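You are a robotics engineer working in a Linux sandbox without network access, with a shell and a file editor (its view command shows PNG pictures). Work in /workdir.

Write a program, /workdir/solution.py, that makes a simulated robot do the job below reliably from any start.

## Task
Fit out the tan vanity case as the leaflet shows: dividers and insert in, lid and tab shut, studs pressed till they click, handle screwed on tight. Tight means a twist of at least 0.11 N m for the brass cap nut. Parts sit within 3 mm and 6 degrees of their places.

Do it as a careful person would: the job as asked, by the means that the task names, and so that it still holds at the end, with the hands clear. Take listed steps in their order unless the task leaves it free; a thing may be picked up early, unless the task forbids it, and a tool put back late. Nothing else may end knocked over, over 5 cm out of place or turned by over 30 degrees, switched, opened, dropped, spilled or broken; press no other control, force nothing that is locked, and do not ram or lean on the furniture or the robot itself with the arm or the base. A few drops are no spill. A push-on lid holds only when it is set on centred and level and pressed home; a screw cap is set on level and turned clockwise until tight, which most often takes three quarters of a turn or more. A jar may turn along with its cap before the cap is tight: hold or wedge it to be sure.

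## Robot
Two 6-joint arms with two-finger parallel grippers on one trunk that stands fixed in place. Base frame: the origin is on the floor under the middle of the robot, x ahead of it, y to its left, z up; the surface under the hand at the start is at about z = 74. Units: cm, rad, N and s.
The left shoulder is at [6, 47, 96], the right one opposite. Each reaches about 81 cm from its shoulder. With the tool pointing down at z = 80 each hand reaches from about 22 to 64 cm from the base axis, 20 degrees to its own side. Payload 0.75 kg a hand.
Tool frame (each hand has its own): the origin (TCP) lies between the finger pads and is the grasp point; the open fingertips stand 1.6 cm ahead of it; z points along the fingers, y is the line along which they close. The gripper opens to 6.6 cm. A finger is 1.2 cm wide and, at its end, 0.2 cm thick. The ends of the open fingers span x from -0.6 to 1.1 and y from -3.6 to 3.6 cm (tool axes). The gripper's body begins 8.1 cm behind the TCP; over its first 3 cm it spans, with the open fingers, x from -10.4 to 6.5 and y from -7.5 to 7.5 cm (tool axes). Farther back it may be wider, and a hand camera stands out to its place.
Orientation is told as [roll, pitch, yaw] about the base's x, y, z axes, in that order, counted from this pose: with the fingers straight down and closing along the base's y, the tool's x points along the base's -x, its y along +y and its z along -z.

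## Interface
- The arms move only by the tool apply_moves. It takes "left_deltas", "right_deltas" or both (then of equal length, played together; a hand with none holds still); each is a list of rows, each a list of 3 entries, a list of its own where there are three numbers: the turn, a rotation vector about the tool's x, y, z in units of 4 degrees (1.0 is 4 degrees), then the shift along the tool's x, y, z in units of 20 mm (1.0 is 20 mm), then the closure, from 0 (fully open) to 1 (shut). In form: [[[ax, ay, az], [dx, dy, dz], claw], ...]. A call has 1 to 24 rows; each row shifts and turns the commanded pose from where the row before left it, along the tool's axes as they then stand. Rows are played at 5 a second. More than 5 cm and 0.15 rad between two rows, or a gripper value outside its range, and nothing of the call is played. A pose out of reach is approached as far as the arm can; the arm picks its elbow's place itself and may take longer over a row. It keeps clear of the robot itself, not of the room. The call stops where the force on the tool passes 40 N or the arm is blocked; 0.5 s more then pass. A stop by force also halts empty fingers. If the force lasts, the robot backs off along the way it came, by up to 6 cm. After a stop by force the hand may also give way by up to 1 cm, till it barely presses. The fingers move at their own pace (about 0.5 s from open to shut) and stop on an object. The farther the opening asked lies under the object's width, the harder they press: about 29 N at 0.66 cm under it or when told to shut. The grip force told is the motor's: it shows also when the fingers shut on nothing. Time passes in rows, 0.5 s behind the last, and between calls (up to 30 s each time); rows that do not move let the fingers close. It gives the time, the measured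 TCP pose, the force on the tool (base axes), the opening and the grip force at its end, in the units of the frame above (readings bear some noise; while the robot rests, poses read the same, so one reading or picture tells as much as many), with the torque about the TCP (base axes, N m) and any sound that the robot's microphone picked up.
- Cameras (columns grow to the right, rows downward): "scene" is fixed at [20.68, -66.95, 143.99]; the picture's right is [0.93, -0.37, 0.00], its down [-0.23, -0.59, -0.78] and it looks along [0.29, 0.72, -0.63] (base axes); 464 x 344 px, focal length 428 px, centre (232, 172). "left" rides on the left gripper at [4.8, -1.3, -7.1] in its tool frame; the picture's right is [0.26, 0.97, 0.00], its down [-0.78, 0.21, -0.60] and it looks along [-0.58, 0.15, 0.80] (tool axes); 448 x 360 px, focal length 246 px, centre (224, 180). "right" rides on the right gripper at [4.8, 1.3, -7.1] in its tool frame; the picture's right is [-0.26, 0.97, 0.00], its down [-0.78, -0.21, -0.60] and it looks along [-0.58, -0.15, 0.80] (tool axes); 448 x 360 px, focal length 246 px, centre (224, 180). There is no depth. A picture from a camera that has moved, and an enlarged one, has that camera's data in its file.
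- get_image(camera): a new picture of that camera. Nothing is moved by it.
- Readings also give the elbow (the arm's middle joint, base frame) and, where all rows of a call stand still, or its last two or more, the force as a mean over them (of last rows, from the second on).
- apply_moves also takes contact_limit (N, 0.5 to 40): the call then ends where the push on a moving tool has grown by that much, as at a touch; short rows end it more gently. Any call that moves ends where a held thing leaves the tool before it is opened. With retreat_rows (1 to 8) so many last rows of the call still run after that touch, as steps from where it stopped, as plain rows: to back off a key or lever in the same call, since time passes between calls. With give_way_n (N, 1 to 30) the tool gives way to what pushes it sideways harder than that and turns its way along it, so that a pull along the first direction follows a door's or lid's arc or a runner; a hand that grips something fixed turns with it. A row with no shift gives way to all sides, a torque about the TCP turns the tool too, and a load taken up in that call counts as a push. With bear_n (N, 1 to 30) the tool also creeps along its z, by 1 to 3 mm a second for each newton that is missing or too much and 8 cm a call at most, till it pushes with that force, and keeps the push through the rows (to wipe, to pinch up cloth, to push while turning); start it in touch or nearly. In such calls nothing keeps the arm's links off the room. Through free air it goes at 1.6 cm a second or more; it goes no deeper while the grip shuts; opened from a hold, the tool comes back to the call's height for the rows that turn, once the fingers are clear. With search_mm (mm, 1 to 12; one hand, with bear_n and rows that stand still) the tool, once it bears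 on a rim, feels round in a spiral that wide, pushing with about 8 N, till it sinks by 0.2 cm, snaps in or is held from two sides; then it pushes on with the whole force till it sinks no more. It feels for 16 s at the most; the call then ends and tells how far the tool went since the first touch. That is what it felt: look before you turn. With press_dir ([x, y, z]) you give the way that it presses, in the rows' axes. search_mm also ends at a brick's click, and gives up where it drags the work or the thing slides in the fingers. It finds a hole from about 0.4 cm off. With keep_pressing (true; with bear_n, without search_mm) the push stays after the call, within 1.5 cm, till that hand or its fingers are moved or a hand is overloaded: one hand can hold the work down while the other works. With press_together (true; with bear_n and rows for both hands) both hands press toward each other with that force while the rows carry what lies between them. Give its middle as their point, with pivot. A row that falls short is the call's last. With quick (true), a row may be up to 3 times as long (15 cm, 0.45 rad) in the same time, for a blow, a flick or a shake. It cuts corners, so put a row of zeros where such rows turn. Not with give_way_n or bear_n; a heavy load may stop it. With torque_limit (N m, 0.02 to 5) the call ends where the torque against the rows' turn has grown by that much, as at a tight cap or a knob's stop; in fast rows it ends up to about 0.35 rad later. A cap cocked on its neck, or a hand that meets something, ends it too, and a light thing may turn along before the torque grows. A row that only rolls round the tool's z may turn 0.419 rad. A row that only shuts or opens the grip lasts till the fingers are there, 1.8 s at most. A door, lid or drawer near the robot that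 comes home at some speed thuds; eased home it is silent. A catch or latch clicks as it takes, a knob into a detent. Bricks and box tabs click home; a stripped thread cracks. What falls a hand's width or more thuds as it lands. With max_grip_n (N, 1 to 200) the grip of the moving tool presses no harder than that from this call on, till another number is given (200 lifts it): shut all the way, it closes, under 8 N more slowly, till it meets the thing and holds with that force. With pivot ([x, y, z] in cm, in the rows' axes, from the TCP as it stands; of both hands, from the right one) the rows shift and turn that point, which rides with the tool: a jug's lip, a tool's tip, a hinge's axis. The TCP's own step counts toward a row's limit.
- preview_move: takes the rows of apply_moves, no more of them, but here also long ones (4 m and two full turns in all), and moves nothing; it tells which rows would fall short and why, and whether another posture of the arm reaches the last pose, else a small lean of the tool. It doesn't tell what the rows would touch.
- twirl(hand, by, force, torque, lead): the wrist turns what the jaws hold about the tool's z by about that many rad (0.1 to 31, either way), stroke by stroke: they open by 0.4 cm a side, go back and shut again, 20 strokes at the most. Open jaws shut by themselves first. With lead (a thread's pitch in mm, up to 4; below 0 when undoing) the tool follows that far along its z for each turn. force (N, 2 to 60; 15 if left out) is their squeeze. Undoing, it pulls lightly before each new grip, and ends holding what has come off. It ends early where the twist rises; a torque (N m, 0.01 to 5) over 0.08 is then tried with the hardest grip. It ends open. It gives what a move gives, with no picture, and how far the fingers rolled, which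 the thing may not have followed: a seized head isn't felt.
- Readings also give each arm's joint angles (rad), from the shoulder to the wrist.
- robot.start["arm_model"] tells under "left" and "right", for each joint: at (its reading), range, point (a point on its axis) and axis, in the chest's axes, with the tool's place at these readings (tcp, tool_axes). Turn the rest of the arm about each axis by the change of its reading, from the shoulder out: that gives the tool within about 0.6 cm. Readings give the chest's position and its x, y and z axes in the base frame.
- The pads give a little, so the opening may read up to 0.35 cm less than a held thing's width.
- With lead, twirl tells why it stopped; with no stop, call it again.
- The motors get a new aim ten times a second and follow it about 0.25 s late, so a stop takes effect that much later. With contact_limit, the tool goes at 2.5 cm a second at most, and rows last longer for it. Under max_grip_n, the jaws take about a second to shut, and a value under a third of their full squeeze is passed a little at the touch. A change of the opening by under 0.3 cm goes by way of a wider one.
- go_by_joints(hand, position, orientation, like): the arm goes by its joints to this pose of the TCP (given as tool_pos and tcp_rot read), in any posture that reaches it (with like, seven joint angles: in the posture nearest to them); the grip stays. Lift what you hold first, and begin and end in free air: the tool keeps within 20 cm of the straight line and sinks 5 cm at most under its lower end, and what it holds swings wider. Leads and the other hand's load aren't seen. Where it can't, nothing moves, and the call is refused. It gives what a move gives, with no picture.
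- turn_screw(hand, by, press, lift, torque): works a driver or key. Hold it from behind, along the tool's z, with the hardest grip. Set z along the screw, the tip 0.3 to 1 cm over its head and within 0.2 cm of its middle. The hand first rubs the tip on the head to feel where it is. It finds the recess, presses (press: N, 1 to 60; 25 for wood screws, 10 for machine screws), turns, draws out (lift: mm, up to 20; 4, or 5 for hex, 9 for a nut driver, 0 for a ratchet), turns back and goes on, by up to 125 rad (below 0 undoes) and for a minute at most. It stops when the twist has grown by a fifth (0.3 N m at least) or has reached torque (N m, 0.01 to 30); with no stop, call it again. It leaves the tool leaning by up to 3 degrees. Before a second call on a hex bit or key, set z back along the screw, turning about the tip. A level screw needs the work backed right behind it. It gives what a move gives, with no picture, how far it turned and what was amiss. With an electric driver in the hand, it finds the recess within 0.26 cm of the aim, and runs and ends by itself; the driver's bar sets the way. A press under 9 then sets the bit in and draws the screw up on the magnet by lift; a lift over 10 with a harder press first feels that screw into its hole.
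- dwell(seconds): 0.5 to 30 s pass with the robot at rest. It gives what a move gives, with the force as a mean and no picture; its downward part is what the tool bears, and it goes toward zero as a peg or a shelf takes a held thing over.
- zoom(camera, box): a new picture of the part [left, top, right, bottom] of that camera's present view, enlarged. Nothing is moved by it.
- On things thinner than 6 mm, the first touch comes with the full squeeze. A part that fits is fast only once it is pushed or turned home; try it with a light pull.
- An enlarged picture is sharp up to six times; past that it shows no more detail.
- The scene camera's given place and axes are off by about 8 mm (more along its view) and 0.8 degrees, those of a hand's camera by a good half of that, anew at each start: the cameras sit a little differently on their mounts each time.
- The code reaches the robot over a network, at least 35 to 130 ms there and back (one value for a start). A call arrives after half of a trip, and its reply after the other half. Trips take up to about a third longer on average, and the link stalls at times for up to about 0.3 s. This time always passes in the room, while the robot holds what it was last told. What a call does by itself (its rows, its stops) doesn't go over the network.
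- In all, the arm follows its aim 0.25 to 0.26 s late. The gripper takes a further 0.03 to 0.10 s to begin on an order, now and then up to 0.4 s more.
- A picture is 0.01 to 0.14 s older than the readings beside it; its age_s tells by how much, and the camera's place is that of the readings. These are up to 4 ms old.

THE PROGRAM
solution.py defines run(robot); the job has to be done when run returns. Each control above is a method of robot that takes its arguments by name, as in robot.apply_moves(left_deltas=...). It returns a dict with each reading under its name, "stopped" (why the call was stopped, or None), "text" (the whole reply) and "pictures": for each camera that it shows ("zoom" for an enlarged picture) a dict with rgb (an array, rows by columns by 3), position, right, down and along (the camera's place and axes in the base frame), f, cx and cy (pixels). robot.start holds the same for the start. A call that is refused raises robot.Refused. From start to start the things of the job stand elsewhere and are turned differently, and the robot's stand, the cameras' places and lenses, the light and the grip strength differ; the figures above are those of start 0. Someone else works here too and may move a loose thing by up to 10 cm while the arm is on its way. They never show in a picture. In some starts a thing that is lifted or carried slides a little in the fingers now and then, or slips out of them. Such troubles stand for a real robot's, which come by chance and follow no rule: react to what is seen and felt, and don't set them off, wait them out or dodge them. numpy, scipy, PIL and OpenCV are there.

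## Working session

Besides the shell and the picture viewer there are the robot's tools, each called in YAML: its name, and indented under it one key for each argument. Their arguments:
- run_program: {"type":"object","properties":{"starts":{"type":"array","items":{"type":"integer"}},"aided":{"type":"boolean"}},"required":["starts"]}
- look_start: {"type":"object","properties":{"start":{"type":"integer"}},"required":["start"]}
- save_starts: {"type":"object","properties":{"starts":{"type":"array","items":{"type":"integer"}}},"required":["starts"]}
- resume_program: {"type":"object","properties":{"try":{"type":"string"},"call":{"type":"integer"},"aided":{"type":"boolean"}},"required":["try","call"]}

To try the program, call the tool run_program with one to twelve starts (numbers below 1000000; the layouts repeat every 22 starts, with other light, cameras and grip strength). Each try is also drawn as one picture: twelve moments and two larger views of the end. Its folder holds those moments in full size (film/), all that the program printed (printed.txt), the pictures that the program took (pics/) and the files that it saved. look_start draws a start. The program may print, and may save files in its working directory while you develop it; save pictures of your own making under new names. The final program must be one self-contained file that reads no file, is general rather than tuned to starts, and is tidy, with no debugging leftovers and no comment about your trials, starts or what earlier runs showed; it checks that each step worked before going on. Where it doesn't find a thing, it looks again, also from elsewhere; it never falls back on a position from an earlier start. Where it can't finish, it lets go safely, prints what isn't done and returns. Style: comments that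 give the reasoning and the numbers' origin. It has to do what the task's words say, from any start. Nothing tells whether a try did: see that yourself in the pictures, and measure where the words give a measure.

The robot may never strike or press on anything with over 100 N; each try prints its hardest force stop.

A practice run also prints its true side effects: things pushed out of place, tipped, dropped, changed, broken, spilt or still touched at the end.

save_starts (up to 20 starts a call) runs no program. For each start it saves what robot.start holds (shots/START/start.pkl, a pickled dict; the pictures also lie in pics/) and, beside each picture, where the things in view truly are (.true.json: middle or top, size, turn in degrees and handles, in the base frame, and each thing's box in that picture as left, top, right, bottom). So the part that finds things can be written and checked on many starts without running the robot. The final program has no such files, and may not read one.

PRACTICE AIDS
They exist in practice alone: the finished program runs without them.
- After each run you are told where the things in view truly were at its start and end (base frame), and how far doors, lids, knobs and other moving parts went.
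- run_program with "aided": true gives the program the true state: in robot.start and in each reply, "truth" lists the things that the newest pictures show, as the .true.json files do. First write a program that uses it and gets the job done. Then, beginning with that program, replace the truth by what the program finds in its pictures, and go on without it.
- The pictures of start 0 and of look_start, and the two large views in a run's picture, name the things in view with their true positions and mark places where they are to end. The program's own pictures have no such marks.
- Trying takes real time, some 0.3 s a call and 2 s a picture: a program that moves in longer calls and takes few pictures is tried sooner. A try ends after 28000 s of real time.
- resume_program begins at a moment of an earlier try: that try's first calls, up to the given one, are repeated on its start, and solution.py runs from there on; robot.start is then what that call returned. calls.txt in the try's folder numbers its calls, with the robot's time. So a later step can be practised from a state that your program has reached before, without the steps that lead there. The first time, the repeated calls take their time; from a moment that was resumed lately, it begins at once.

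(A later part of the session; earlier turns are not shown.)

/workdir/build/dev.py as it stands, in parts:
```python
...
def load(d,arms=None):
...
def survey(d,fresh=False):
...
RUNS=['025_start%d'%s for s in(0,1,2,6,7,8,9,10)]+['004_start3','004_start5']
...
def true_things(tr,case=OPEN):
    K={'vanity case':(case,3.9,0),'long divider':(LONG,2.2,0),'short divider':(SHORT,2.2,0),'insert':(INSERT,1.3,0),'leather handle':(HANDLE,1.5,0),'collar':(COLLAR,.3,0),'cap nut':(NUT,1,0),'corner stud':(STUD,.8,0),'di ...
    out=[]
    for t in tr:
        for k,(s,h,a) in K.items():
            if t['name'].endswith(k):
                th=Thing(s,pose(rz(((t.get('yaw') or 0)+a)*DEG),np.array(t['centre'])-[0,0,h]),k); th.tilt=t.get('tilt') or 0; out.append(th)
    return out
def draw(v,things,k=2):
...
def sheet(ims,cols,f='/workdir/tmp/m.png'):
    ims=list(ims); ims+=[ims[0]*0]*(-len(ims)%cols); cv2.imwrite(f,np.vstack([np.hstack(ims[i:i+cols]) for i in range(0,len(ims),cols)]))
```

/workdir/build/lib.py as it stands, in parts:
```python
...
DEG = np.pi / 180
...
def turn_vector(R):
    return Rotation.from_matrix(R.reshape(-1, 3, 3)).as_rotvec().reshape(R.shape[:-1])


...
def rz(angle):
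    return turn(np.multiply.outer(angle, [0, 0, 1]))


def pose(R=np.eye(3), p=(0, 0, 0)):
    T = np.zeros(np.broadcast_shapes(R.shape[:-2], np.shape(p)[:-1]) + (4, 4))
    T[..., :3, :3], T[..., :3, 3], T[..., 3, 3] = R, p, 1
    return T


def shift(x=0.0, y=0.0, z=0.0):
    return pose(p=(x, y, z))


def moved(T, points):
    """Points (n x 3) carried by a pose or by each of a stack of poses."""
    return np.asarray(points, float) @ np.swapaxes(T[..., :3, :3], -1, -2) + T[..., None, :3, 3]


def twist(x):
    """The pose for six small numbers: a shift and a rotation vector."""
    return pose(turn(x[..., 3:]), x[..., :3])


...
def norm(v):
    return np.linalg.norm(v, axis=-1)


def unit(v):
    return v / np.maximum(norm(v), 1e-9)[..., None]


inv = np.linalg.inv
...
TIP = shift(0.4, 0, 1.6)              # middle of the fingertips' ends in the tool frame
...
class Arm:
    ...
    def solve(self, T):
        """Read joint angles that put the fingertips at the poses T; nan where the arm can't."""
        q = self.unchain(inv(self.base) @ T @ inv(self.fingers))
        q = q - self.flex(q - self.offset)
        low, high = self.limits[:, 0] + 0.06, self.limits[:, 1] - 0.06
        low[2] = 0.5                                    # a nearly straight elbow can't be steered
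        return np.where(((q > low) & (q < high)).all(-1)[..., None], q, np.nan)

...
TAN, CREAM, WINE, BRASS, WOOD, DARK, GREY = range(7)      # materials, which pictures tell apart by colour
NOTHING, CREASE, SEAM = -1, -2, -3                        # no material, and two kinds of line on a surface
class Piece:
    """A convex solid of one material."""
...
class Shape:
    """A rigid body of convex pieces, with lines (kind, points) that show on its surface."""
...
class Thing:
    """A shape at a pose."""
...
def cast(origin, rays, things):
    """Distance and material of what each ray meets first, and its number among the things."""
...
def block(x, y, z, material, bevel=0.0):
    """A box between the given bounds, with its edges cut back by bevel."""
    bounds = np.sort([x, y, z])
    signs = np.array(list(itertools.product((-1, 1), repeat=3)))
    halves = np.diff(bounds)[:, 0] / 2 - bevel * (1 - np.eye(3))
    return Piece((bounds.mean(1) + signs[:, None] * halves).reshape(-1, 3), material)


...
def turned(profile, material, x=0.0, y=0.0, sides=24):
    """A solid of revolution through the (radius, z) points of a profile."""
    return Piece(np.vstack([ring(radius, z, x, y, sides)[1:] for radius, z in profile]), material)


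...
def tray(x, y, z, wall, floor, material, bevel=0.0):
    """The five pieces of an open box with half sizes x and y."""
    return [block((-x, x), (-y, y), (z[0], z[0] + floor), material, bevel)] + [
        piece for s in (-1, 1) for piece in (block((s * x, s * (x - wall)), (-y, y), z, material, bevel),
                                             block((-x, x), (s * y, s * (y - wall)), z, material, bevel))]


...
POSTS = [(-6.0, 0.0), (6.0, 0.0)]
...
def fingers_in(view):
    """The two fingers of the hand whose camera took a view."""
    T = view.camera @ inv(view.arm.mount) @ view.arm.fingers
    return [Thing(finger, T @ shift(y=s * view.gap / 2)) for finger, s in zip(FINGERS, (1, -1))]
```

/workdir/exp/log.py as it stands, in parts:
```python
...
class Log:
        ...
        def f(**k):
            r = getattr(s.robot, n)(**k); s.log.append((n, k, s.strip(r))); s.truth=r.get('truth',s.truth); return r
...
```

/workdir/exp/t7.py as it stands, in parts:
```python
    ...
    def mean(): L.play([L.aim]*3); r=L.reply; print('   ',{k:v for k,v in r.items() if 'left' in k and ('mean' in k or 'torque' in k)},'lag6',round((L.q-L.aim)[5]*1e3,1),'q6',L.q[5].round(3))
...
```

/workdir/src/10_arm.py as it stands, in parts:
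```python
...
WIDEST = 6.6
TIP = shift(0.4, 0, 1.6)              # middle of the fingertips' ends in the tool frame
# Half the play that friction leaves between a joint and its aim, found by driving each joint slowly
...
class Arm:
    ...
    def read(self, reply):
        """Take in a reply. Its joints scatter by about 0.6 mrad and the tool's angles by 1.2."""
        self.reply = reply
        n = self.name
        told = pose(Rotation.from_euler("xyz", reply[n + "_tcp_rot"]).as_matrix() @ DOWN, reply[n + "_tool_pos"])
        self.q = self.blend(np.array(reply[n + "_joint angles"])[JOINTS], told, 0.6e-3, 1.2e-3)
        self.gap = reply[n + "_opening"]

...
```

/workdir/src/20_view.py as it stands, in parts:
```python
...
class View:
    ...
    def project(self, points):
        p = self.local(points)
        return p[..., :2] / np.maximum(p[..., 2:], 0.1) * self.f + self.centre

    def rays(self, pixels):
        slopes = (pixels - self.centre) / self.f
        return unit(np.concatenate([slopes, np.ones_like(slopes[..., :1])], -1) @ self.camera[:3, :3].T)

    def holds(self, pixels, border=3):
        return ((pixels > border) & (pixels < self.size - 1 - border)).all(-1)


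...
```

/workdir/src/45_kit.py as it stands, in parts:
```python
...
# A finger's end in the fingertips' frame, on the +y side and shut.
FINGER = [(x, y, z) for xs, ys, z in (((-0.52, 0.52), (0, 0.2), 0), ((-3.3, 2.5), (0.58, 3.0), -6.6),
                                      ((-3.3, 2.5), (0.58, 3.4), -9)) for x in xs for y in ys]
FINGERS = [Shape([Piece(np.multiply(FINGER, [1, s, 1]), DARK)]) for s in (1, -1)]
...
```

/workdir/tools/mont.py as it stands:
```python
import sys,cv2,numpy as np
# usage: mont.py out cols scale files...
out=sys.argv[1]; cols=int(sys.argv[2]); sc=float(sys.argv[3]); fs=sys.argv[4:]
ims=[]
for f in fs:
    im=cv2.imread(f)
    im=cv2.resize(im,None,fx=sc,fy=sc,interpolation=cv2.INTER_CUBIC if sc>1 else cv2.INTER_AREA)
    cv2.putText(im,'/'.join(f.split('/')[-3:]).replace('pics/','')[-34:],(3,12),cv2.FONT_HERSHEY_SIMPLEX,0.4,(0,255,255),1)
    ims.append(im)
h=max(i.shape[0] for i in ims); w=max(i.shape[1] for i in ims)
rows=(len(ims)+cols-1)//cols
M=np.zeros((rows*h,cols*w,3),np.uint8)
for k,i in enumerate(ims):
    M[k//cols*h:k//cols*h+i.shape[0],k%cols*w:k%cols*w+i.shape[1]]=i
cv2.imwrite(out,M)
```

View /workdir/tmp/m.png

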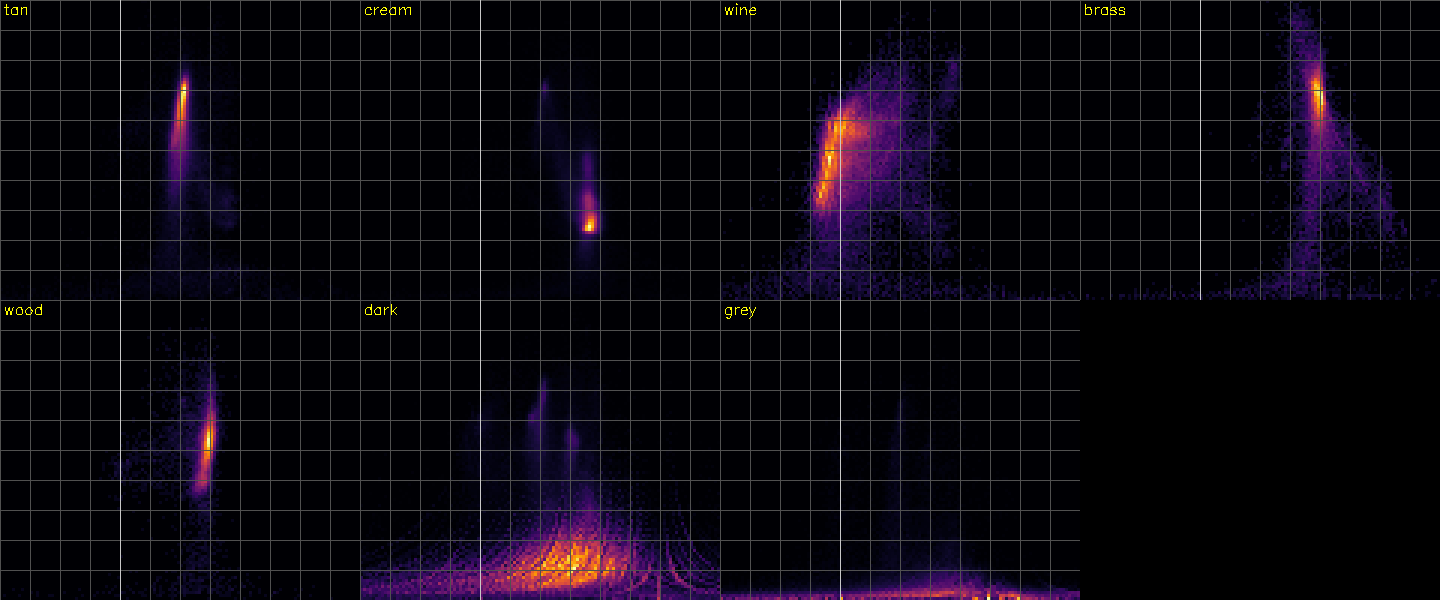

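```bash
cd /workdir; cat > src/50_fit.py <<'E'


# ---------------------------------------------------------------- fitting shapes to pictures

# Hue (degrees), saturation and brightness of the materials once the table counts as white. Each is told
# by where its range begins to hold, holds fully, begins to fade and has faded.
ANY = (-999, -998, 998, 999)
PALETTE = [((11, 15, 23.5, 26), (0.2, 0.33, 2, 3), ANY),                     # tan
           ((27, 32, 41, 48), (0.1, 0.18, 0.47, 0.58), (0.25, 0.4, 9, 10)),  # cream
           ((-35, -18, 9, 17), (0.15, 0.28, 2, 3), ANY),                     # wine
           ((31, 34, 50, 62), (0.36, 0.52, 2, 3), ANY),                      # brass
           ((23, 26, 31.5, 34), (0.25, 0.38, 2, 3), ANY),                    # wood
           (ANY, (-2, -1, 0.3, 0.5), (-2, -1, 0.3, 0.45)),                   # dark
           (ANY, (-2, -1, 0.1, 0.18), (0.3, 0.42, 9, 10))]                   # grey


def materials(colours):
    """How much each colour of a white-balanced picture looks like each material, from 0 to 1."""
    hsv = cv2.cvtColor(colours, cv2.COLOR_RGB2HSV)
    hsv[..., 0] = (hsv[..., 0] + 180) % 360 - 180
    out = np.ones(hsv.shape[:2] + (len(PALETTE),), np.float32)
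    for material, ranges in enumerate(PALETTE):
        for channel, bounds in enumerate(ranges):
            if bounds is not ANY:
                out[..., material] *= np.interp(hsv[..., channel], bounds, (0, 1, 1, 0))
    return out


def outline(thing, view, others, most=260):
    """The points of a thing's outlines and lines that a view should show: where they are in the thing,
    their pixels, their outward normals in the picture, and the materials inside and outside."""
    edges, inside, eye = thing.shape.edges, thing.shape.kinds, view.camera[:3, 3]
    points = moved(thing.T, edges[:, 0])
    along, first, second = np.swapaxes(edges[:, 1:] @ thing.T[:3, :3].T, 0, 1)
    sight = points - eye
    rim = (first * sight).sum(1) * (second * sight).sum(1) < 0        # one face toward the eye, one away
    index = np.flatnonzero((rim | (inside < 0)) & view.holds(view.project(points)) & (view.local(points)[:, 2] > 3))
    index = index[np.linspace(0, len(index) - 1, min(len(index), 2 * most)).astype(int)]
    pixels, far, inside = view.project(points[index]), norm(sight[index]), inside[index]
    out = np.cross(along[index], sight[index])
    out *= np.where((out * (first + second)[index]).sum(1) < 0, -1, 1)[:, None]
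    normals = unit((out @ view.camera[:3, :3])[:, :2])
    probes = pixels + np.multiply.outer([-1.5, -0.2, 0.4, 2.5], normals)
    depth, material, number = [a.reshape(4, -1) for a in cast(eye, view.rays(probes).reshape(-1, 3), [thing] + others)]
    shows = (number[:2] == 0).all(0) & np.where(
        inside < 0, depth[1] > far - 0.1,
        (material[:2] == inside).all(0) & (material[2:] != inside).all(0) & (depth[2:] > far - 0.5).all(0))
    return edges[index[shows], 0], pixels[shows], normals[shows], inside[shows], material[3, shows]


class Scan:
    """Short lines across a thing's expected edges in one view, and how edge-like each place on them is."""
    HALF = 10

    def __init__(self, thing, view, others, reach):
        self.points, pixels, self.normals, inside, outside = outline(thing, view, others)
        if len(pixels) < 4:
            return
        local = view.local(moved(thing.T, self.points))
        self.scale = view.f / np.median(local[:, 2])                 # pixels to the cm
        self.step = max(reach * self.scale / self.HALF, 0.8)
        places = pixels[:, None] + self.normals[:, None] * self.step * np.arange(-self.HALF - 3, self.HALF + 4)[:, None]
        aside = self.normals[:, None] @ [[0, 1], [-1, 0]]
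        picture = view.rgb / view.arm.white
        colours = sum(cv2.remap(picture, (places + s * aside).astype(np.float32), None, cv2.INTER_LINEAR,
                                borderMode=cv2.BORDER_REPLICATE) for s in (-1, 0, 1)) / 3

        def at(values, offset):
            return values[:, 3 + offset:values.shape[1] - 3 + offset]

        like, rows = materials(colours), np.arange(len(pixels))
        own, beyond = like[rows, :, inside], like[rows, :, outside]
        beyond = np.where(outside[:, None] < 0, 1 - own, np.maximum(beyond, 0.5 * (1 - own)))
        fitting = np.maximum(at(own, -1), at(own, -2)) * np.maximum(at(beyond, 2), at(beyond, 3))
        fitting[inside < 0] = 0.7
        change = norm(at(colours, 1) - at(colours, -1))
        # A seam is a pale thread: it stands out most in blue.
        blue, wide = ndimage.uniform_filter1d(colours[..., 2], 3), 2 + (0.1 * self.scale > 2.5 * self.step)
        thread = 3 * (at(blue, 0) - np.maximum(at(blue, wide), at(blue, -wide)))
        change[inside == SEAM] = np.maximum(thread, 0)[inside == SEAM]
        contrast = (change / (at(colours, 0).mean(2) + 0.15)) ** 2
        self.score = contrast / (contrast + 0.15 ** 2) * (0.1 + 0.9 * fitting)
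        before, after = np.roll(change, 1, 1), np.roll(change, -1, 1)
        self.peaks = np.where((change >= before) & (change > after), self.score, 0)
        self.peaks[:, [0, -1]] = 0
        between = np.clip((after - before) / (2 * np.maximum(2 * change - before - after, 1e-6)), -0.5, 0.5)
        self.places = np.arange(-self.HALF, self.HALF + 1) + between
        # How many steps each point moves along its line as the thing shifts or turns about its middle.
        pull = np.c_[self.normals, -(self.normals * local[:, :2]).sum(1) / local[:, 2]] * view.f / local[:, 2:]
        pull = pull @ view.camera[:3, :3].T @ thing.T[:3, :3] / self.step
        self.motion = np.c_[pull, np.cross(self.points - thing.shape.middle, pull)]


def fit(thing, views, others, spread, reach=0.5, hands=True):
    """Move a thing till its edges lie on those in the views. spread is how far it may be off, as three
    shifts and three turns along its own axes; reach how far to look for the edges. Returns the share of
    its edges that were found, from 0 to 1, and sets thing.doubt to what is left of the spread."""
    middle, spread, total = shift(*thing.shape.middle), np.array(spread, float), np.zeros(6)
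    chance = np.random.default_rng(0).normal(size=(400, 6)) * np.linspace(0, 1.2, 400)[:, None]
    others = [other for other in others if other is not thing]
    thing.doubt = spread
    for stage, span in enumerate([reach, reach / 2, min(reach / 4, 0.15), 0.08]):
        scans = [Scan(thing, view, others + fingers_in(view) * hands, span) for view in views]
        scans = [scan for scan in scans if len(scan.points) > 3]
        if not scans:
            return 0.0
        # Each view may also be shifted a little as a whole: the calibration is good to about 0.3 mm.
        J = np.c_[np.vstack([scan.motion for scan in scans]),
                  linalg.block_diag(*[scan.normals * scan.scale / scan.step for scan in scans])]
        firmness = np.r_[spread, [0.03] * 2 * len(scans)] ** -2
        places, peaks = np.vstack([scan.places for scan in scans]), np.vstack([scan.peaks for scan in scans])
        # The shapes are good to about 0.25 mm and an edge is found to half a step.
        error = np.concatenate([np.full(len(s.points), np.hypot(0.5, 0.025 * s.scale / s.step)) for s in scans])
        x, rows = np.zeros(J.shape[1]), np.arange(len(J))
        if stage == 0:                # many poses are tried first, so as not to settle on a neighbouring edge
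            trials = chance * np.minimum(spread, np.repeat([reach, reach / thing.shape.radius], 3) / 1.5)
            score = ndimage.gaussian_filter1d(np.pad(np.vstack([s.score for s in scans]), [(0, 0), (3, 3)]), 1.2)
            lands = np.clip(np.rint(J[:, :6] @ trials.T) + Scan.HALF + 3, 0, score.shape[1] - 1).astype(int)
            x[:6] = trials[score[rows[:, None], lands].sum(0).argmax()]
        for leeway in (4, 3, 2.2, 1.8, 1.5, 1.5):
            miss = places - (J @ x)[:, None]
            match = peaks * np.exp(-0.5 * (miss / (leeway * error[:, None])) ** 2)
            best = match.argmax(1)
            miss, match = miss[rows, best], match[rows, best]
            weight = match / (2 * error) ** 2             # neighbouring points err alike, so each counts less
            H = J.T @ (J * weight[:, None]) + np.diag(firmness)
            x += np.linalg.solve(H, J.T @ (weight * miss) - firmness * np.r_[total + x[:6], x[6:]])
        thing.T, total = thing.T @ middle @ twist(x[:6]) @ inv(middle), total + x[:6]
    thing.doubt = np.sqrt(np.diag(inv(H))[:6])
    return match.sum() / (len(match) + 3)
E
tools/mk; cd build; python - <<'E'
from dev import *
for d in RUNS[::3]:
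    a,V,X,tr=survey(d); th=true_things(tr); print(d)
    for t in th:
        T0=t.T; t.T=shift(.3,-.3)@T0@pose(rz(.04)); s=time.time(); q=fit(t,V,th,[.5,.5,.3,.01,.01,.1],1.0); D=t.T@inv(T0)
        print('  %-15s q %.2f'%(t.name,q),(t.T-T0)[:3,3],turn_vector(D[:3,:3])/DEG,T0[:2,3],'%.1fs'%(time.time()-s))
E
```

```text
025_start0
  vanity case     q 0.49 [ 0.15  0.06 -0.04] [ 0.09 -0.4   0.15] [52.2  9.4] 0.9s
  long divider    q 0.70 [ 0.16 -0.07 -0.14] [ 0.12  0.13 -0.35] [52.7 27.9] 0.3s
  short divider   q 0.51 [ 0.11 -0.07 -0.15] [-0.42 -0.03 -0.42] [53.4 23.5] 0.3s
  insert          q 0.49 [ 0.08  0.01 -0.09] [ 0.2   0.43 -0.18] [35.5  4.2] 0.6s
  leather handle  q 0.62 [ 0.11  0.   -0.24] [-0.13 -0.01  0.26] [32.  23.1] 0.3s
  collar          q 0.55 [ 0.02 -0.05  0.04] [-0.01  0.4   2.2 ] [ 52.2 -14.2] 0.3s
  collar          q 0.62 [ 0.11  0.05 -0.02] [ 0.01 -0.28  2.36] [29.8 -8.1] 0.3s
  cap nut         q 0.49 [ 0.04 -0.18  0.49] [-0.06 -0.36  2.13] [ 53.4 -23.4] 0.2s
  cap nut         q 0.85 [ 0.04 -0.04  0.15] [-0.13 -0.08  1.96] [ 35.8 -24.2] 0.2s
  corner stud     q 0.68 [-0.04 -0.05  0.16] [-0.01  0.08  2.42] [ 53.8 -25.8] 0.2s
  corner stud     q 0.67 [ 0.05 -0.08  0.14] [-0.05  0.11  2.14] [ 46.2 -24.7] 0.2s
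  corner stud     q 0.67 [ 0.01 -0.1   0.14] [-0.13 -0.08  2.05] [ 62.2 -17.1] 0.2s
  corner stud     q 0.69 [ 0.1  -0.01  0.07] [ 0.05 -0.14  1.81] [ 28.5 -14.4] 0.2s
  divider stand   q 0.65 [ 0.08 -0.09 -0.07] [-0.37  0.43 -0.62] [53.1 25.7] 0.4s
025_start6
  vanity case     q 0.52 [-0.09  0.44 -0.5 ] [0.15 0.13 0.65] [52.3 15.9] 0.8s
  long divider    q 0.87 [-0.31  0.46 -0.57] [0.24 0.22 0.63] [52.1 35.5] 0.2s
  short divider   q 0.64 [-0.21  0.41 -0.49] [0.11 0.36 0.56] [49.5 31.9] 0.2s
  insert          q 0.51 [-0.22  0.22 -0.61] [-1.25 -0.95  0.62] [27.2 20.6] 0.5s
  leather handle  q 0.64 [-0.32  0.33 -0.45] [0.15 0.01 0.52] [30.  38.5] 0.2s
  collar          q 0.66 [-0.03  0.15 -0.37] [-0.13 -0.03  0.8 ] [28.5 -5.1] 0.3s
  collar          q 0.66 [-0.08  0.3  -0.43] [-0.15  0.25  2.03] [37.6  8.1] 0.3s
  cap nut         q 0.65 [-0.02  0.28 -0.32] [0.15 0.07 1.05] [39.1 -1.9] 0.2s
  cap nut         q 0.87 [-0.05  0.18 -0.31] [ 0.17 -0.03  2.43] [31.4  7.6] 0.2s
  corner stud     q 0.77 [-0.09  0.46 -0.49] [-0.15  0.07  2.07] [57.5  2.8] 0.3s
  corner stud     q 0.74 [ 0.05  0.21 -0.38] [ 0.05 -0.01  2.33] [ 36.3 -11.8] 0.3s
  corner stud     q 0.75 [-0.18  0.26 -0.4 ] [-0.21  0.12  2.49] [36.2 14.8] 0.3s
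  corner stud     q 0.73 [-0.06  0.14 -0.3 ] [-0.13 -0.06  2.98] [23.4 -3.1] 0.2s
  divider stand   q 0.69 [-0.29  0.39 -0.47] [0.31 0.34 0.59] [50.8 33.7] 0.3s
025_start9
  vanity case     q 0.52 [ 0.24  0.71 -0.11] [ 0.22 -0.36  1.06] [51.2 23. ] 0.8s
  long divider    q 0.82 [-0.04  0.64 -0.16] [ 0.68 -0.21  0.96] [50.3 48.4] 0.2s
  short divider   q 0.61 [-0.12  0.54 -0.17] [-0.27  0.12  0.94] [49.1 44.2] 0.2s
  insert          q 0.46 [ 0.23  0.31 -0.18] [-1.8   0.19  0.45] [32.1 20.1] 0.6s
  leather handle  q 0.62 [ 0.02  0.49 -0.25] [-0.1   0.56  0.6 ] [43.9 36.6] 0.3s
  collar          q 0.59 [ 0.55  0.32 -0.08] [-0.45 -0.22  1.6 ] [29.  -4.2] 0.3s
  collar          q 0.66 [ 0.26  0.77 -0.1 ] [-0.65  1.33  2.06] [68.1 16. ] 0.3s
  cap nut         q 0.80 [0.45 0.31 0.06] [ 0.11 -0.26  1.81] [30.9  5.1] 0.3s
  cap nut         q 0.84 [ 0.55  0.62 -0.05] [ 0.17 -0.33  2.81] [59.7 -2.6] 0.2s
  corner stud     q 0.62 [ 0.58  0.35 -0.04] [ 0.13 -0.12  2.39] [ 33.1 -14.6] 0.3s
  corner stud     q 0.68 [ 0.28  0.47 -0.03] [-0.19  0.    2.71] [40.3 12.3] 0.3s
  corner stud     q 0.61 [ 0.44  0.23 -0.  ] [-0.02 -0.17  1.6 ] [27.3  3.2] 0.3s
  corner stud     q 0.66 [ 0.28  0.59 -0.01] [-0.1  -0.03  2.22] [52.1 13.1] 0.3s
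  divider stand   q 0.62 [-0.07  0.58 -0.12] [-0.03  0.07  0.99] [49.7 46.3] 0.3s
004_start5
  vanity case     q 0.46 [ 0.34  0.25 -0.4 ] [ 0.01  0.27 -0.24] [44.9 18.1] 1.0s
  long divider    q 0.69 [ 0.44  0.16 -0.69] [ 0.23  0.27 -0.06] [47.1 39.4] 0.3s
  short divider   q 0.60 [ 0.38  0.16 -0.54] [ 0.23  0.16 -0.06] [47.3 35. ] 0.3s
  insert          q 0.48 [ 0.44  0.17 -0.62] [-1.99 -1.77 -0.44] [30.6  9.2] 0.7s
  leather handle  q 0.60 [ 0.34  0.18 -0.48] [-0.21 -0.34 -0.01] [30.7 29.3] 0.3s
  collar          q 0.68 [ 0.3   0.11 -0.45] [-0.39  1.66  2.63] [58.9  6.9] 0.4s
  collar          q 0.59 [ 0.4   0.19 -0.19] [ 0.19 -0.37  2.7 ] [ 36.9 -14.5] 0.4s
  cap nut         q 0.51 [ 0.31  0.16 -0.13] [-0.03 -0.05  2.13] [ 45.6 -12.4] 0.3s
  cap nut         q 0.79 [ 0.27  0.1  -0.22] [-0.01 -0.02  2.78] [ 59.3 -21.5] 0.2s
  corner stud     q 0.66 [ 0.31  0.07 -0.3 ] [-0.15 -0.2   2.68] [ 63.3 -13. ] 0.3s
  corner stud     q 0.68 [ 0.28  0.11 -0.22] [-0.01  0.05  1.51] [39.9 -0.3] 0.4s
  corner stud     q 0.67 [ 0.38  0.2  -0.14] [ 0.09 -0.36  2.25] [26.4 -3.8] 0.3s
  corner stud     q 0.68 [ 0.33  0.09 -0.28] [-0.15  0.02  2.46] [42.5  5.5] 0.3s
  divider stand   q 0.55 [ 0.39  0.11 -0.52] [-0.13  0.52 -0.03] [47.2 37.2] 0.4s
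```

```bash
cd /workdir/build; cat >> dev.py <<'E'
def tune(make,p0,sets,names=None,iters=4,reach=0.3,sig=0.15):
    """Fit shape parameters. sets: list of (thing, views, others, spread, hands). Edge points are assumed to keep to their plane."""
    p=np.array(p0,float)
    for it in range(iters):
        sh=make(p); alt=[make(p+0.02*e) for e in np.eye(len(p))]; H=np.eye(len(p))/sig**2; g=-(p-p0)/sig**2; Q=[]
        for t,views,others,spread,hands in sets:
            t.shape=sh; Q.append(fit(t,views,others,spread,reach,hands)); A=[];B=[];r=[];w=[]
            for v in views:
                o=[x for x in others if x is not t]+fingers_in(v)*hands; s=Scan(t,v,o,reach)
                if len(s.points)<4: continue
                m=s.peaks*np.exp(-.5*(s.places*s.step/max(s.scale*reach/(it+1.5),1.2))**2); b=m.argmax(1); rows=np.arange(len(b))
                u=v.project(moved(t.T,s.points)); cols=[]
                for a in [sh]+alt:
                    P=moved(t.T,a.edges[:,0]); f=np.einsum('nkj,nj->nk',a.edges[:,2:]@t.T[:3,:3].T,P-v.camera[:3,3]); k=(f[:,0]*f[:,1]<0)|(a.kinds<0)
                    d=norm(s.points[:,None]-a.edges[k,0][None]); j=d.argmin(1); cols.append(np.clip(((v.project(P[k][j])-u)*s.normals).sum(1)/s.step/0.02,-2*s.scale/s.step,2*s.scale/s.step))
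                A.append(np.array(cols[1:]).T); B.append(s.motion); r.append(s.places[rows,b]); w.append(m[rows,b]/np.hypot(.5,.025*s.scale/s.step)**2/4)
            if not A: continue
            A,B,r,w=np.vstack(A),np.vstack(B),np.concatenate(r),np.concatenate(w)
            Bi=inv(B.T@(B*w[:,None])+np.diag(np.array(spread,float)**-2)); AB=A.T@(B*w[:,None])
            H+=A.T@(A*w[:,None])-AB@Bi@AB.T; g+=A.T@(w*r)-AB@Bi@(B.T@(w*r))
        p=p+np.linalg.solve(H,g); print('q %.3f'%np.mean(Q),np.round(p,3).tolist())
    print('sd',np.round(np.sqrt(np.diag(inv(H))),3).tolist())
    for t,*_ in sets: t.shape=make(p)
    return p
E
python - <<'E'
from dev import *
import copy
def make(p):
    w,th,xa,xb,ya,yb,g=p
    F=np.array([(x,y,z) for xs,ys,z in(((-w,w),(0,th),0),((xa,xb),(ya,yb),-2.5)) for x in xs for y in ys])+[0,3.295+g,0]
    S=Shape([Piece(F*[1,s,1],DARK) for s in(1,-1)]); k=S.edges[:,0,2]>-2.4; S.edges,S.kinds=S.edges[k],S.kinds[k]; return S
sets=[]
for d in RUNS:
    a,V,X,tr=survey(d)
    for A in a:
        vs=[copy.copy(v) for v in V if v.arm is A]; v=vs[0]; v.rgb=np.percentile([v.rgb for v in vs],65,axis=0).astype(np.uint8); v.camera=A.mount
        sets.append((Thing(None,TIP.copy(),d),[v],[],[.3,.3,.4,.003,.003,.02],False))
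p=tune(lambda p:make([.52,*p,0]),[.2,-1.57,1.27,.22,1.26],sets,reach=.6,iters=5)
for t,*_ in sets: print(t.name,(t.T-TIP)[:3,3],turn_vector(t.T[:3,:3])*1e3,t.doubt*[10,10,10,1e3,1e3,1e3])
lib.fingers_in=lambda v:[]
import dev; dev.fingers_in=lambda v:[]
sheet([draw(v[0],[t],2)[120:480] for t,v,*_ in sets[:4]],2)
E
```

```text
q 0.407 [0.056, -1.336, 1.023, 0.245, 1.24]
q 0.775 [0.137, -1.34, 1.006, 0.238, 1.298]
q 0.810 [0.114, -1.356, 1.024, 0.24, 1.227]
q 0.808 [0.126, -1.365, 1.023, 0.244, 1.23]
q 0.808 [0.128, -1.371, 1.028, 0.246, 1.219]
sd [0.047, 0.072, 0.038, 0.037, 0.111]
025_start0 [-0.09 -0.06 -0.01] [ 0.09  0.22 -0.51] [0.32 0.36 0.57 2.97 2.96 5.22]
025_start0 [-0.09 -0.02  0.06] [ -0.09   0.15 -11.69] [0.29 0.35 0.52 2.97 2.96 4.68]
025_start1 [-0.09 -0.02  0.01] [ 0.14 -0.03  4.22] [0.3  0.36 0.54 2.97 2.97 5.55]
025_start1 [-0.05  0.02 -0.02] [-0.1  -0.06 -3.08] [0.3  0.35 0.56 2.97 2.96 5.07]
025_start2 [-0.03  0.05 -0.02] [-0.1  -0.18  0.07] [0.3  0.36 0.57 2.97 2.97 5.49]
025_start2 [-0.03 -0.02 -0.  ] [-0.4   0.31 -2.49] [0.29 0.35 0.53 2.97 2.96 4.68]
025_start6 [-0.07  0.01  0.09] [-0.04  0.08  4.25] [0.3  0.35 0.54 2.97 2.96 4.82]
025_start6 [-0.07 -0.02  0.1 ] [-0.1  -0.02 -1.11] [0.31 0.35 0.59 2.97 2.96 5.03]
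025_start7 [-0.08 -0.03  0.09] [-0.03  0.54  0.21] [0.31 0.35 0.56 2.97 2.96 5.13]
025_start7 [-0.06  0.05 -0.07] [-0.29  0.06  2.4 ] [0.29 0.35 0.55 2.97 2.96 4.83]
025_start8 [-0.07 -0.    0.03] [-0.03  0.19  8.57] [0.32 0.36 0.61 2.97 2.96 5.17]
025_start8 [-0.08 -0.04 -0.02] [-0.05  0.17  2.93] [0.29 0.35 0.53 2.97 2.96 4.8 ]
025_start9 [-0.03  0.03  0.02] [ 0.11  0.26 -0.33] [0.31 0.36 0.57 2.97 2.96 5.15]
025_start9 [ 0.02  0.03 -0.01] [-0.28  0.49  8.87] [0.32 0.36 0.56 2.97 2.96 5.3 ]
025_start10 [-0.08 -0.08  0.04] [ 0.03  0.21 -0.69] [0.32 0.36 0.56 2.96 2.96 5.5 ]
025_start10 [-0.04  0.03 -0.05] [-0.14  0.08  3.27] [0.3  0.36 0.51 2.97 2.96 4.99]
004_start3 [-0.01 -0.03  0.09] [0.04 0.2  8.24] [0.31 0.35 0.59 2.97 2.96 5.01]
004_start3 [-0.09  0.01 -0.13] [-0.09  0.32 -5.36] [0.3  0.36 0.5  2.96 2.96 5.16]
004_start5 [-0.11  0.01  0.07] [0.16 0.28 2.43] [0.31 0.36 0.57 2.97 2.96 5.09]
004_start5 [-0.11 -0.07 -0.07] [-0.13  0.12  1.33] [0.32 0.37 0.62 2.97 2.97 5.4 ]
```

View /workdir/tmp/m.png

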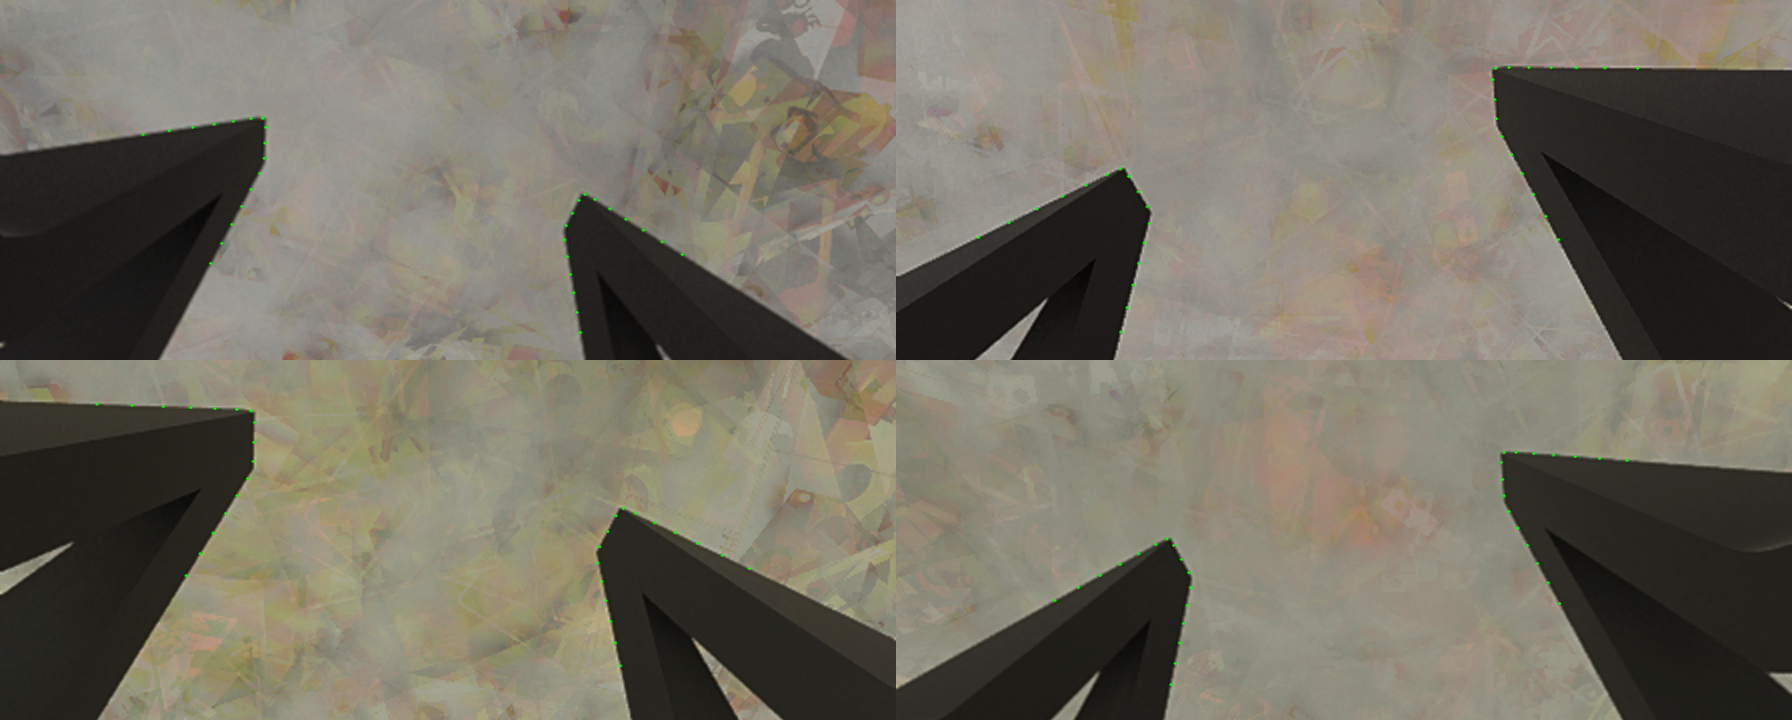

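```bash
cd /workdir; sed -i 's/^TIP = shift(0.4, 0, 1.6)  /TIP = shift(0.34, 0, 1.6) /' src/10_arm.py; python - <<'E'
s=open('src/45_kit.py').read()
s=s.replace("(((-0.52, 0.52), (0, 0.2), 0), ((-3.3, 2.5), (0.58, 3.0), -6.6),\n                                      ((-3.3, 2.5), (0.58, 3.4), -9))","(((-0.52, 0.52), (0, 0.13), 0), ((-2.8, 2.3), (0.65, 3.0), -6.6),\n                                      ((-2.8, 2.3), (0.65, 3.4), -9))")
open('src/45_kit.py','w').write(s)
E
tools/mk; rm tmp/sv_*; cd build; python - <<'E'
from dev import *
for d in RUNS:
    a,V,X,tr=survey(d); print(d,np.histogram(X[:,2],np.arange(73,75.6,.15))[0])
E
```

```text
025_start0 [ 0  0  0  1  0  0  4  5  6  7  4  4  7  8 11 11 21]
025_start1 [ 0  0  0  0  2  3  3  3 10 14  5 12 11  9 15 10  7]
025_start2 [ 0  0  0  0  1  1  2  3 10  9  7 14 13 20 10 17 11]
025_start6 [ 0  1  1  1  3  2  3  4 13  8  7 10  7  6  5  9  7]
025_start7 [ 0  0  0  0  1  0  4  6  7 11 14  8 12 16 20 21 20]
025_start8 [0 0 1 0 0 0 2 0 3 2 4 2 6 6 4 8 7]
025_start9 [ 0  0  0  2  3  3  5  8 12 13 12 10 16 13  9 14  8]
025_start10 [ 0  0  0  0  1  3  3  1  5  5  4  8 10 15  5 11  6]
004_start3 [ 0  0  0  3  2  0  2  2  6 10  9 12 15 15 14 13  9]
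004_start5 [ 0  0  0  1  2  2 11  4  5  7 16 10 10 14  9  7 11]
```

```bash
cd /workdir; python tools/mont.py tmp/m.png 4 1 $(ls runs/005_start5/pics/{094,095,101,107,108,112,118,124,127,133}*.png) runs/007_start5/pics/{131,133,134,135,141,142}*.png
```

```text
(no output)
```

View /workdir/tmp/m.png

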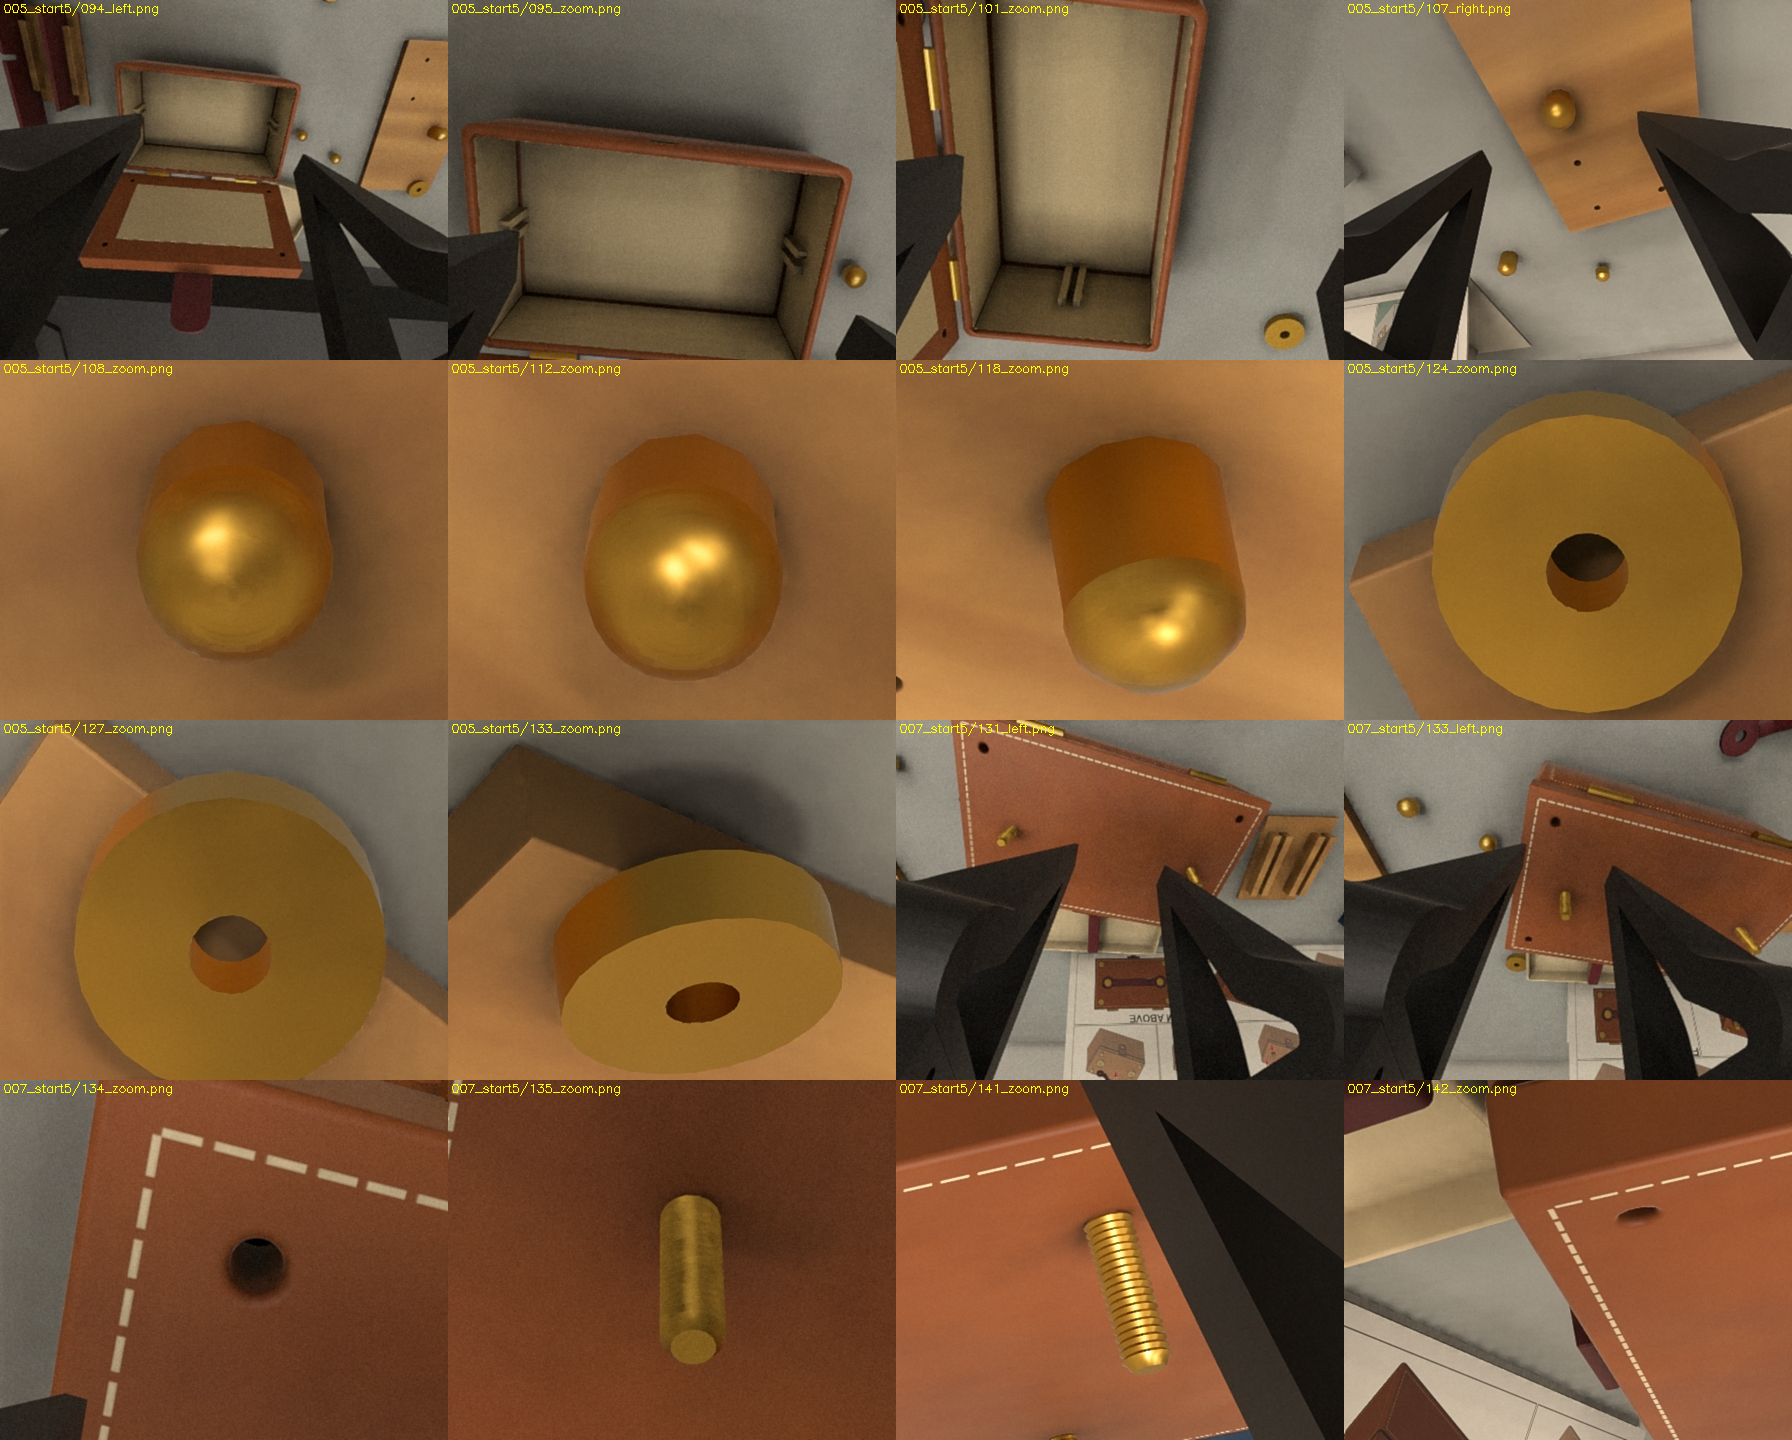

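```bash
cd /workdir; python - <<'E'
s=open('src/50_fit.py').read()
a=s.index('PALETTE = ['); b=s.index('def outline')
s=s[:a]+'''PALETTE = [(TAN, (11, 15, 23.5, 26), (0.2, 0.33, 0.82, 0.95), ANY),
           (CREAM, (27, 32, 41, 48), (0.1, 0.18, 0.47, 0.6), (0.2, 0.35, 9, 10)),
           (WINE, (-35, -18, 9, 17), (0.15, 0.28, 2, 3), ANY),
           (BRASS, (31, 34, 50, 62), (0.33, 0.5, 2, 3), ANY),
           (BRASS, (20, 25, 50, 62), (0.7, 0.8, 2, 3), ANY),        # where it mirrors wood or leather
           (WOOD, (23, 26, 31.5, 34), (0.25, 0.38, 0.68, 0.8), ANY),
           (DARK, ANY, (-2, -1, 0.3, 0.5), (-2, -1, 0.3, 0.45)),
           (GREY, ANY, (-2, -1, 0.1, 0.18), (0.3, 0.42, 9, 10))]


def materials(colours):
    """How much each colour of a white-balanced picture looks like each material, from 0 to 1."""
    hsv = cv2.cvtColor(colours, cv2.COLOR_RGB2HSV)
    hsv[..., 0] = (hsv[..., 0] + 180) % 360 - 180
    out = np.zeros(hsv.shape[:2] + (GREY + 1,), np.float32)
    for material, *ranges in PALETTE:
        like = [np.interp(hsv[..., k], bounds, (0, 1, 1, 0)) for k, bounds in enumerate(ranges) if bounds is not ANY]
        out[..., material] = np.maximum(out[..., material], np.prod(like, 0))
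    return out


'''+s[b:]
open('src/50_fit.py','w').write(s)
E
tools/mk; cd build; python - <<'E'
from dev import *
SV=[survey(d) for d in RUNS]; TH=[true_things(s[3]) for s in SV]
for s,th in zip(SV,TH):
    for t in th: t.q=fit(t,s[1],th,[.5,.5,.5,.003,.003,.05],1.2)
a=SV[-1][0]; _,C5,_=load('005_start5',a)
pickle.dump([[t.T for t in th] for th in TH],open('/workdir/tmp/poses.pkl','wb'))
sp=[.3,.3,.3,.004,.004,.02]
def sets(n,k=1): return [(t,s[1],th,sp,True) for s,th in list(zip(SV,TH))[::k] for t in th if t.name==n and not t.tilt]
def ins(p): x,y,h,rw,rh,rl=p; return Shape(tray(x,y,(0,h),.4,.4,CREAM,.1)+[block((-rw,rw),(-rl,rl),(.4,rh),WINE,.1)])
tune(ins,[8.35,4.85,2.6,.7,2.4,4.45],sets('insert',2),iters=3,reach=.5,sig=.3)
def han(p):
    r,t,x1,x2,h,w,d=p; A=[(-5,t),(-x1,t),(-x2,h),(x2,h),(x1,t),(5,t)]
    return Shape([turned([(r,0),(r,t)],WINE,*at) for at in POSTS]+[Piece([(x,y,z-dn) for x,z in e for y in(-w,w) for dn in(0,d)],WINE) for e in zip(A,A[1:])])
S=sets('leather handle'); S.append((Thing(None,S[-1][0].T),[v for v in C5 if v.n in(60,63,68,73)],[],sp,True))
tune(han,[1.3,.45,4.4,2.7,3,.75,.45],S,iters=3,reach=.4,sig=.3)
sheet([draw(v,[S[-1][0]],2)[:400] for v in S[-1][1]]+[draw(v,[t for t in TH[-1] if t.name=='insert'],2)[:400] for v in C5 if v.n in(7,44)],2)
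E
```

```text
q 0.466 [8.278, 4.79, 2.247, 0.629, 2.567, 4.439]
q 0.589 [8.275, 4.783, 2.192, 0.629, 2.549, 4.448]
q 0.590 [8.279, 4.785, 2.156, 0.633, 2.526, 4.452]
sd [0.002, 0.002, 0.009, 0.003, 0.01, 0.007]
q 0.759 [1.288, 0.333, 4.334, 2.596, 2.726, 0.763, 0.172]
q 0.862 [1.286, 0.319, 4.311, 2.576, 2.698, 0.768, 0.131]
q 0.864 [1.286, 0.318, 4.3, 2.572, 2.694, 0.77, 0.122]
sd [0.003, 0.011, 0.009, 0.008, 0.011, 0.002, 0.01]
```

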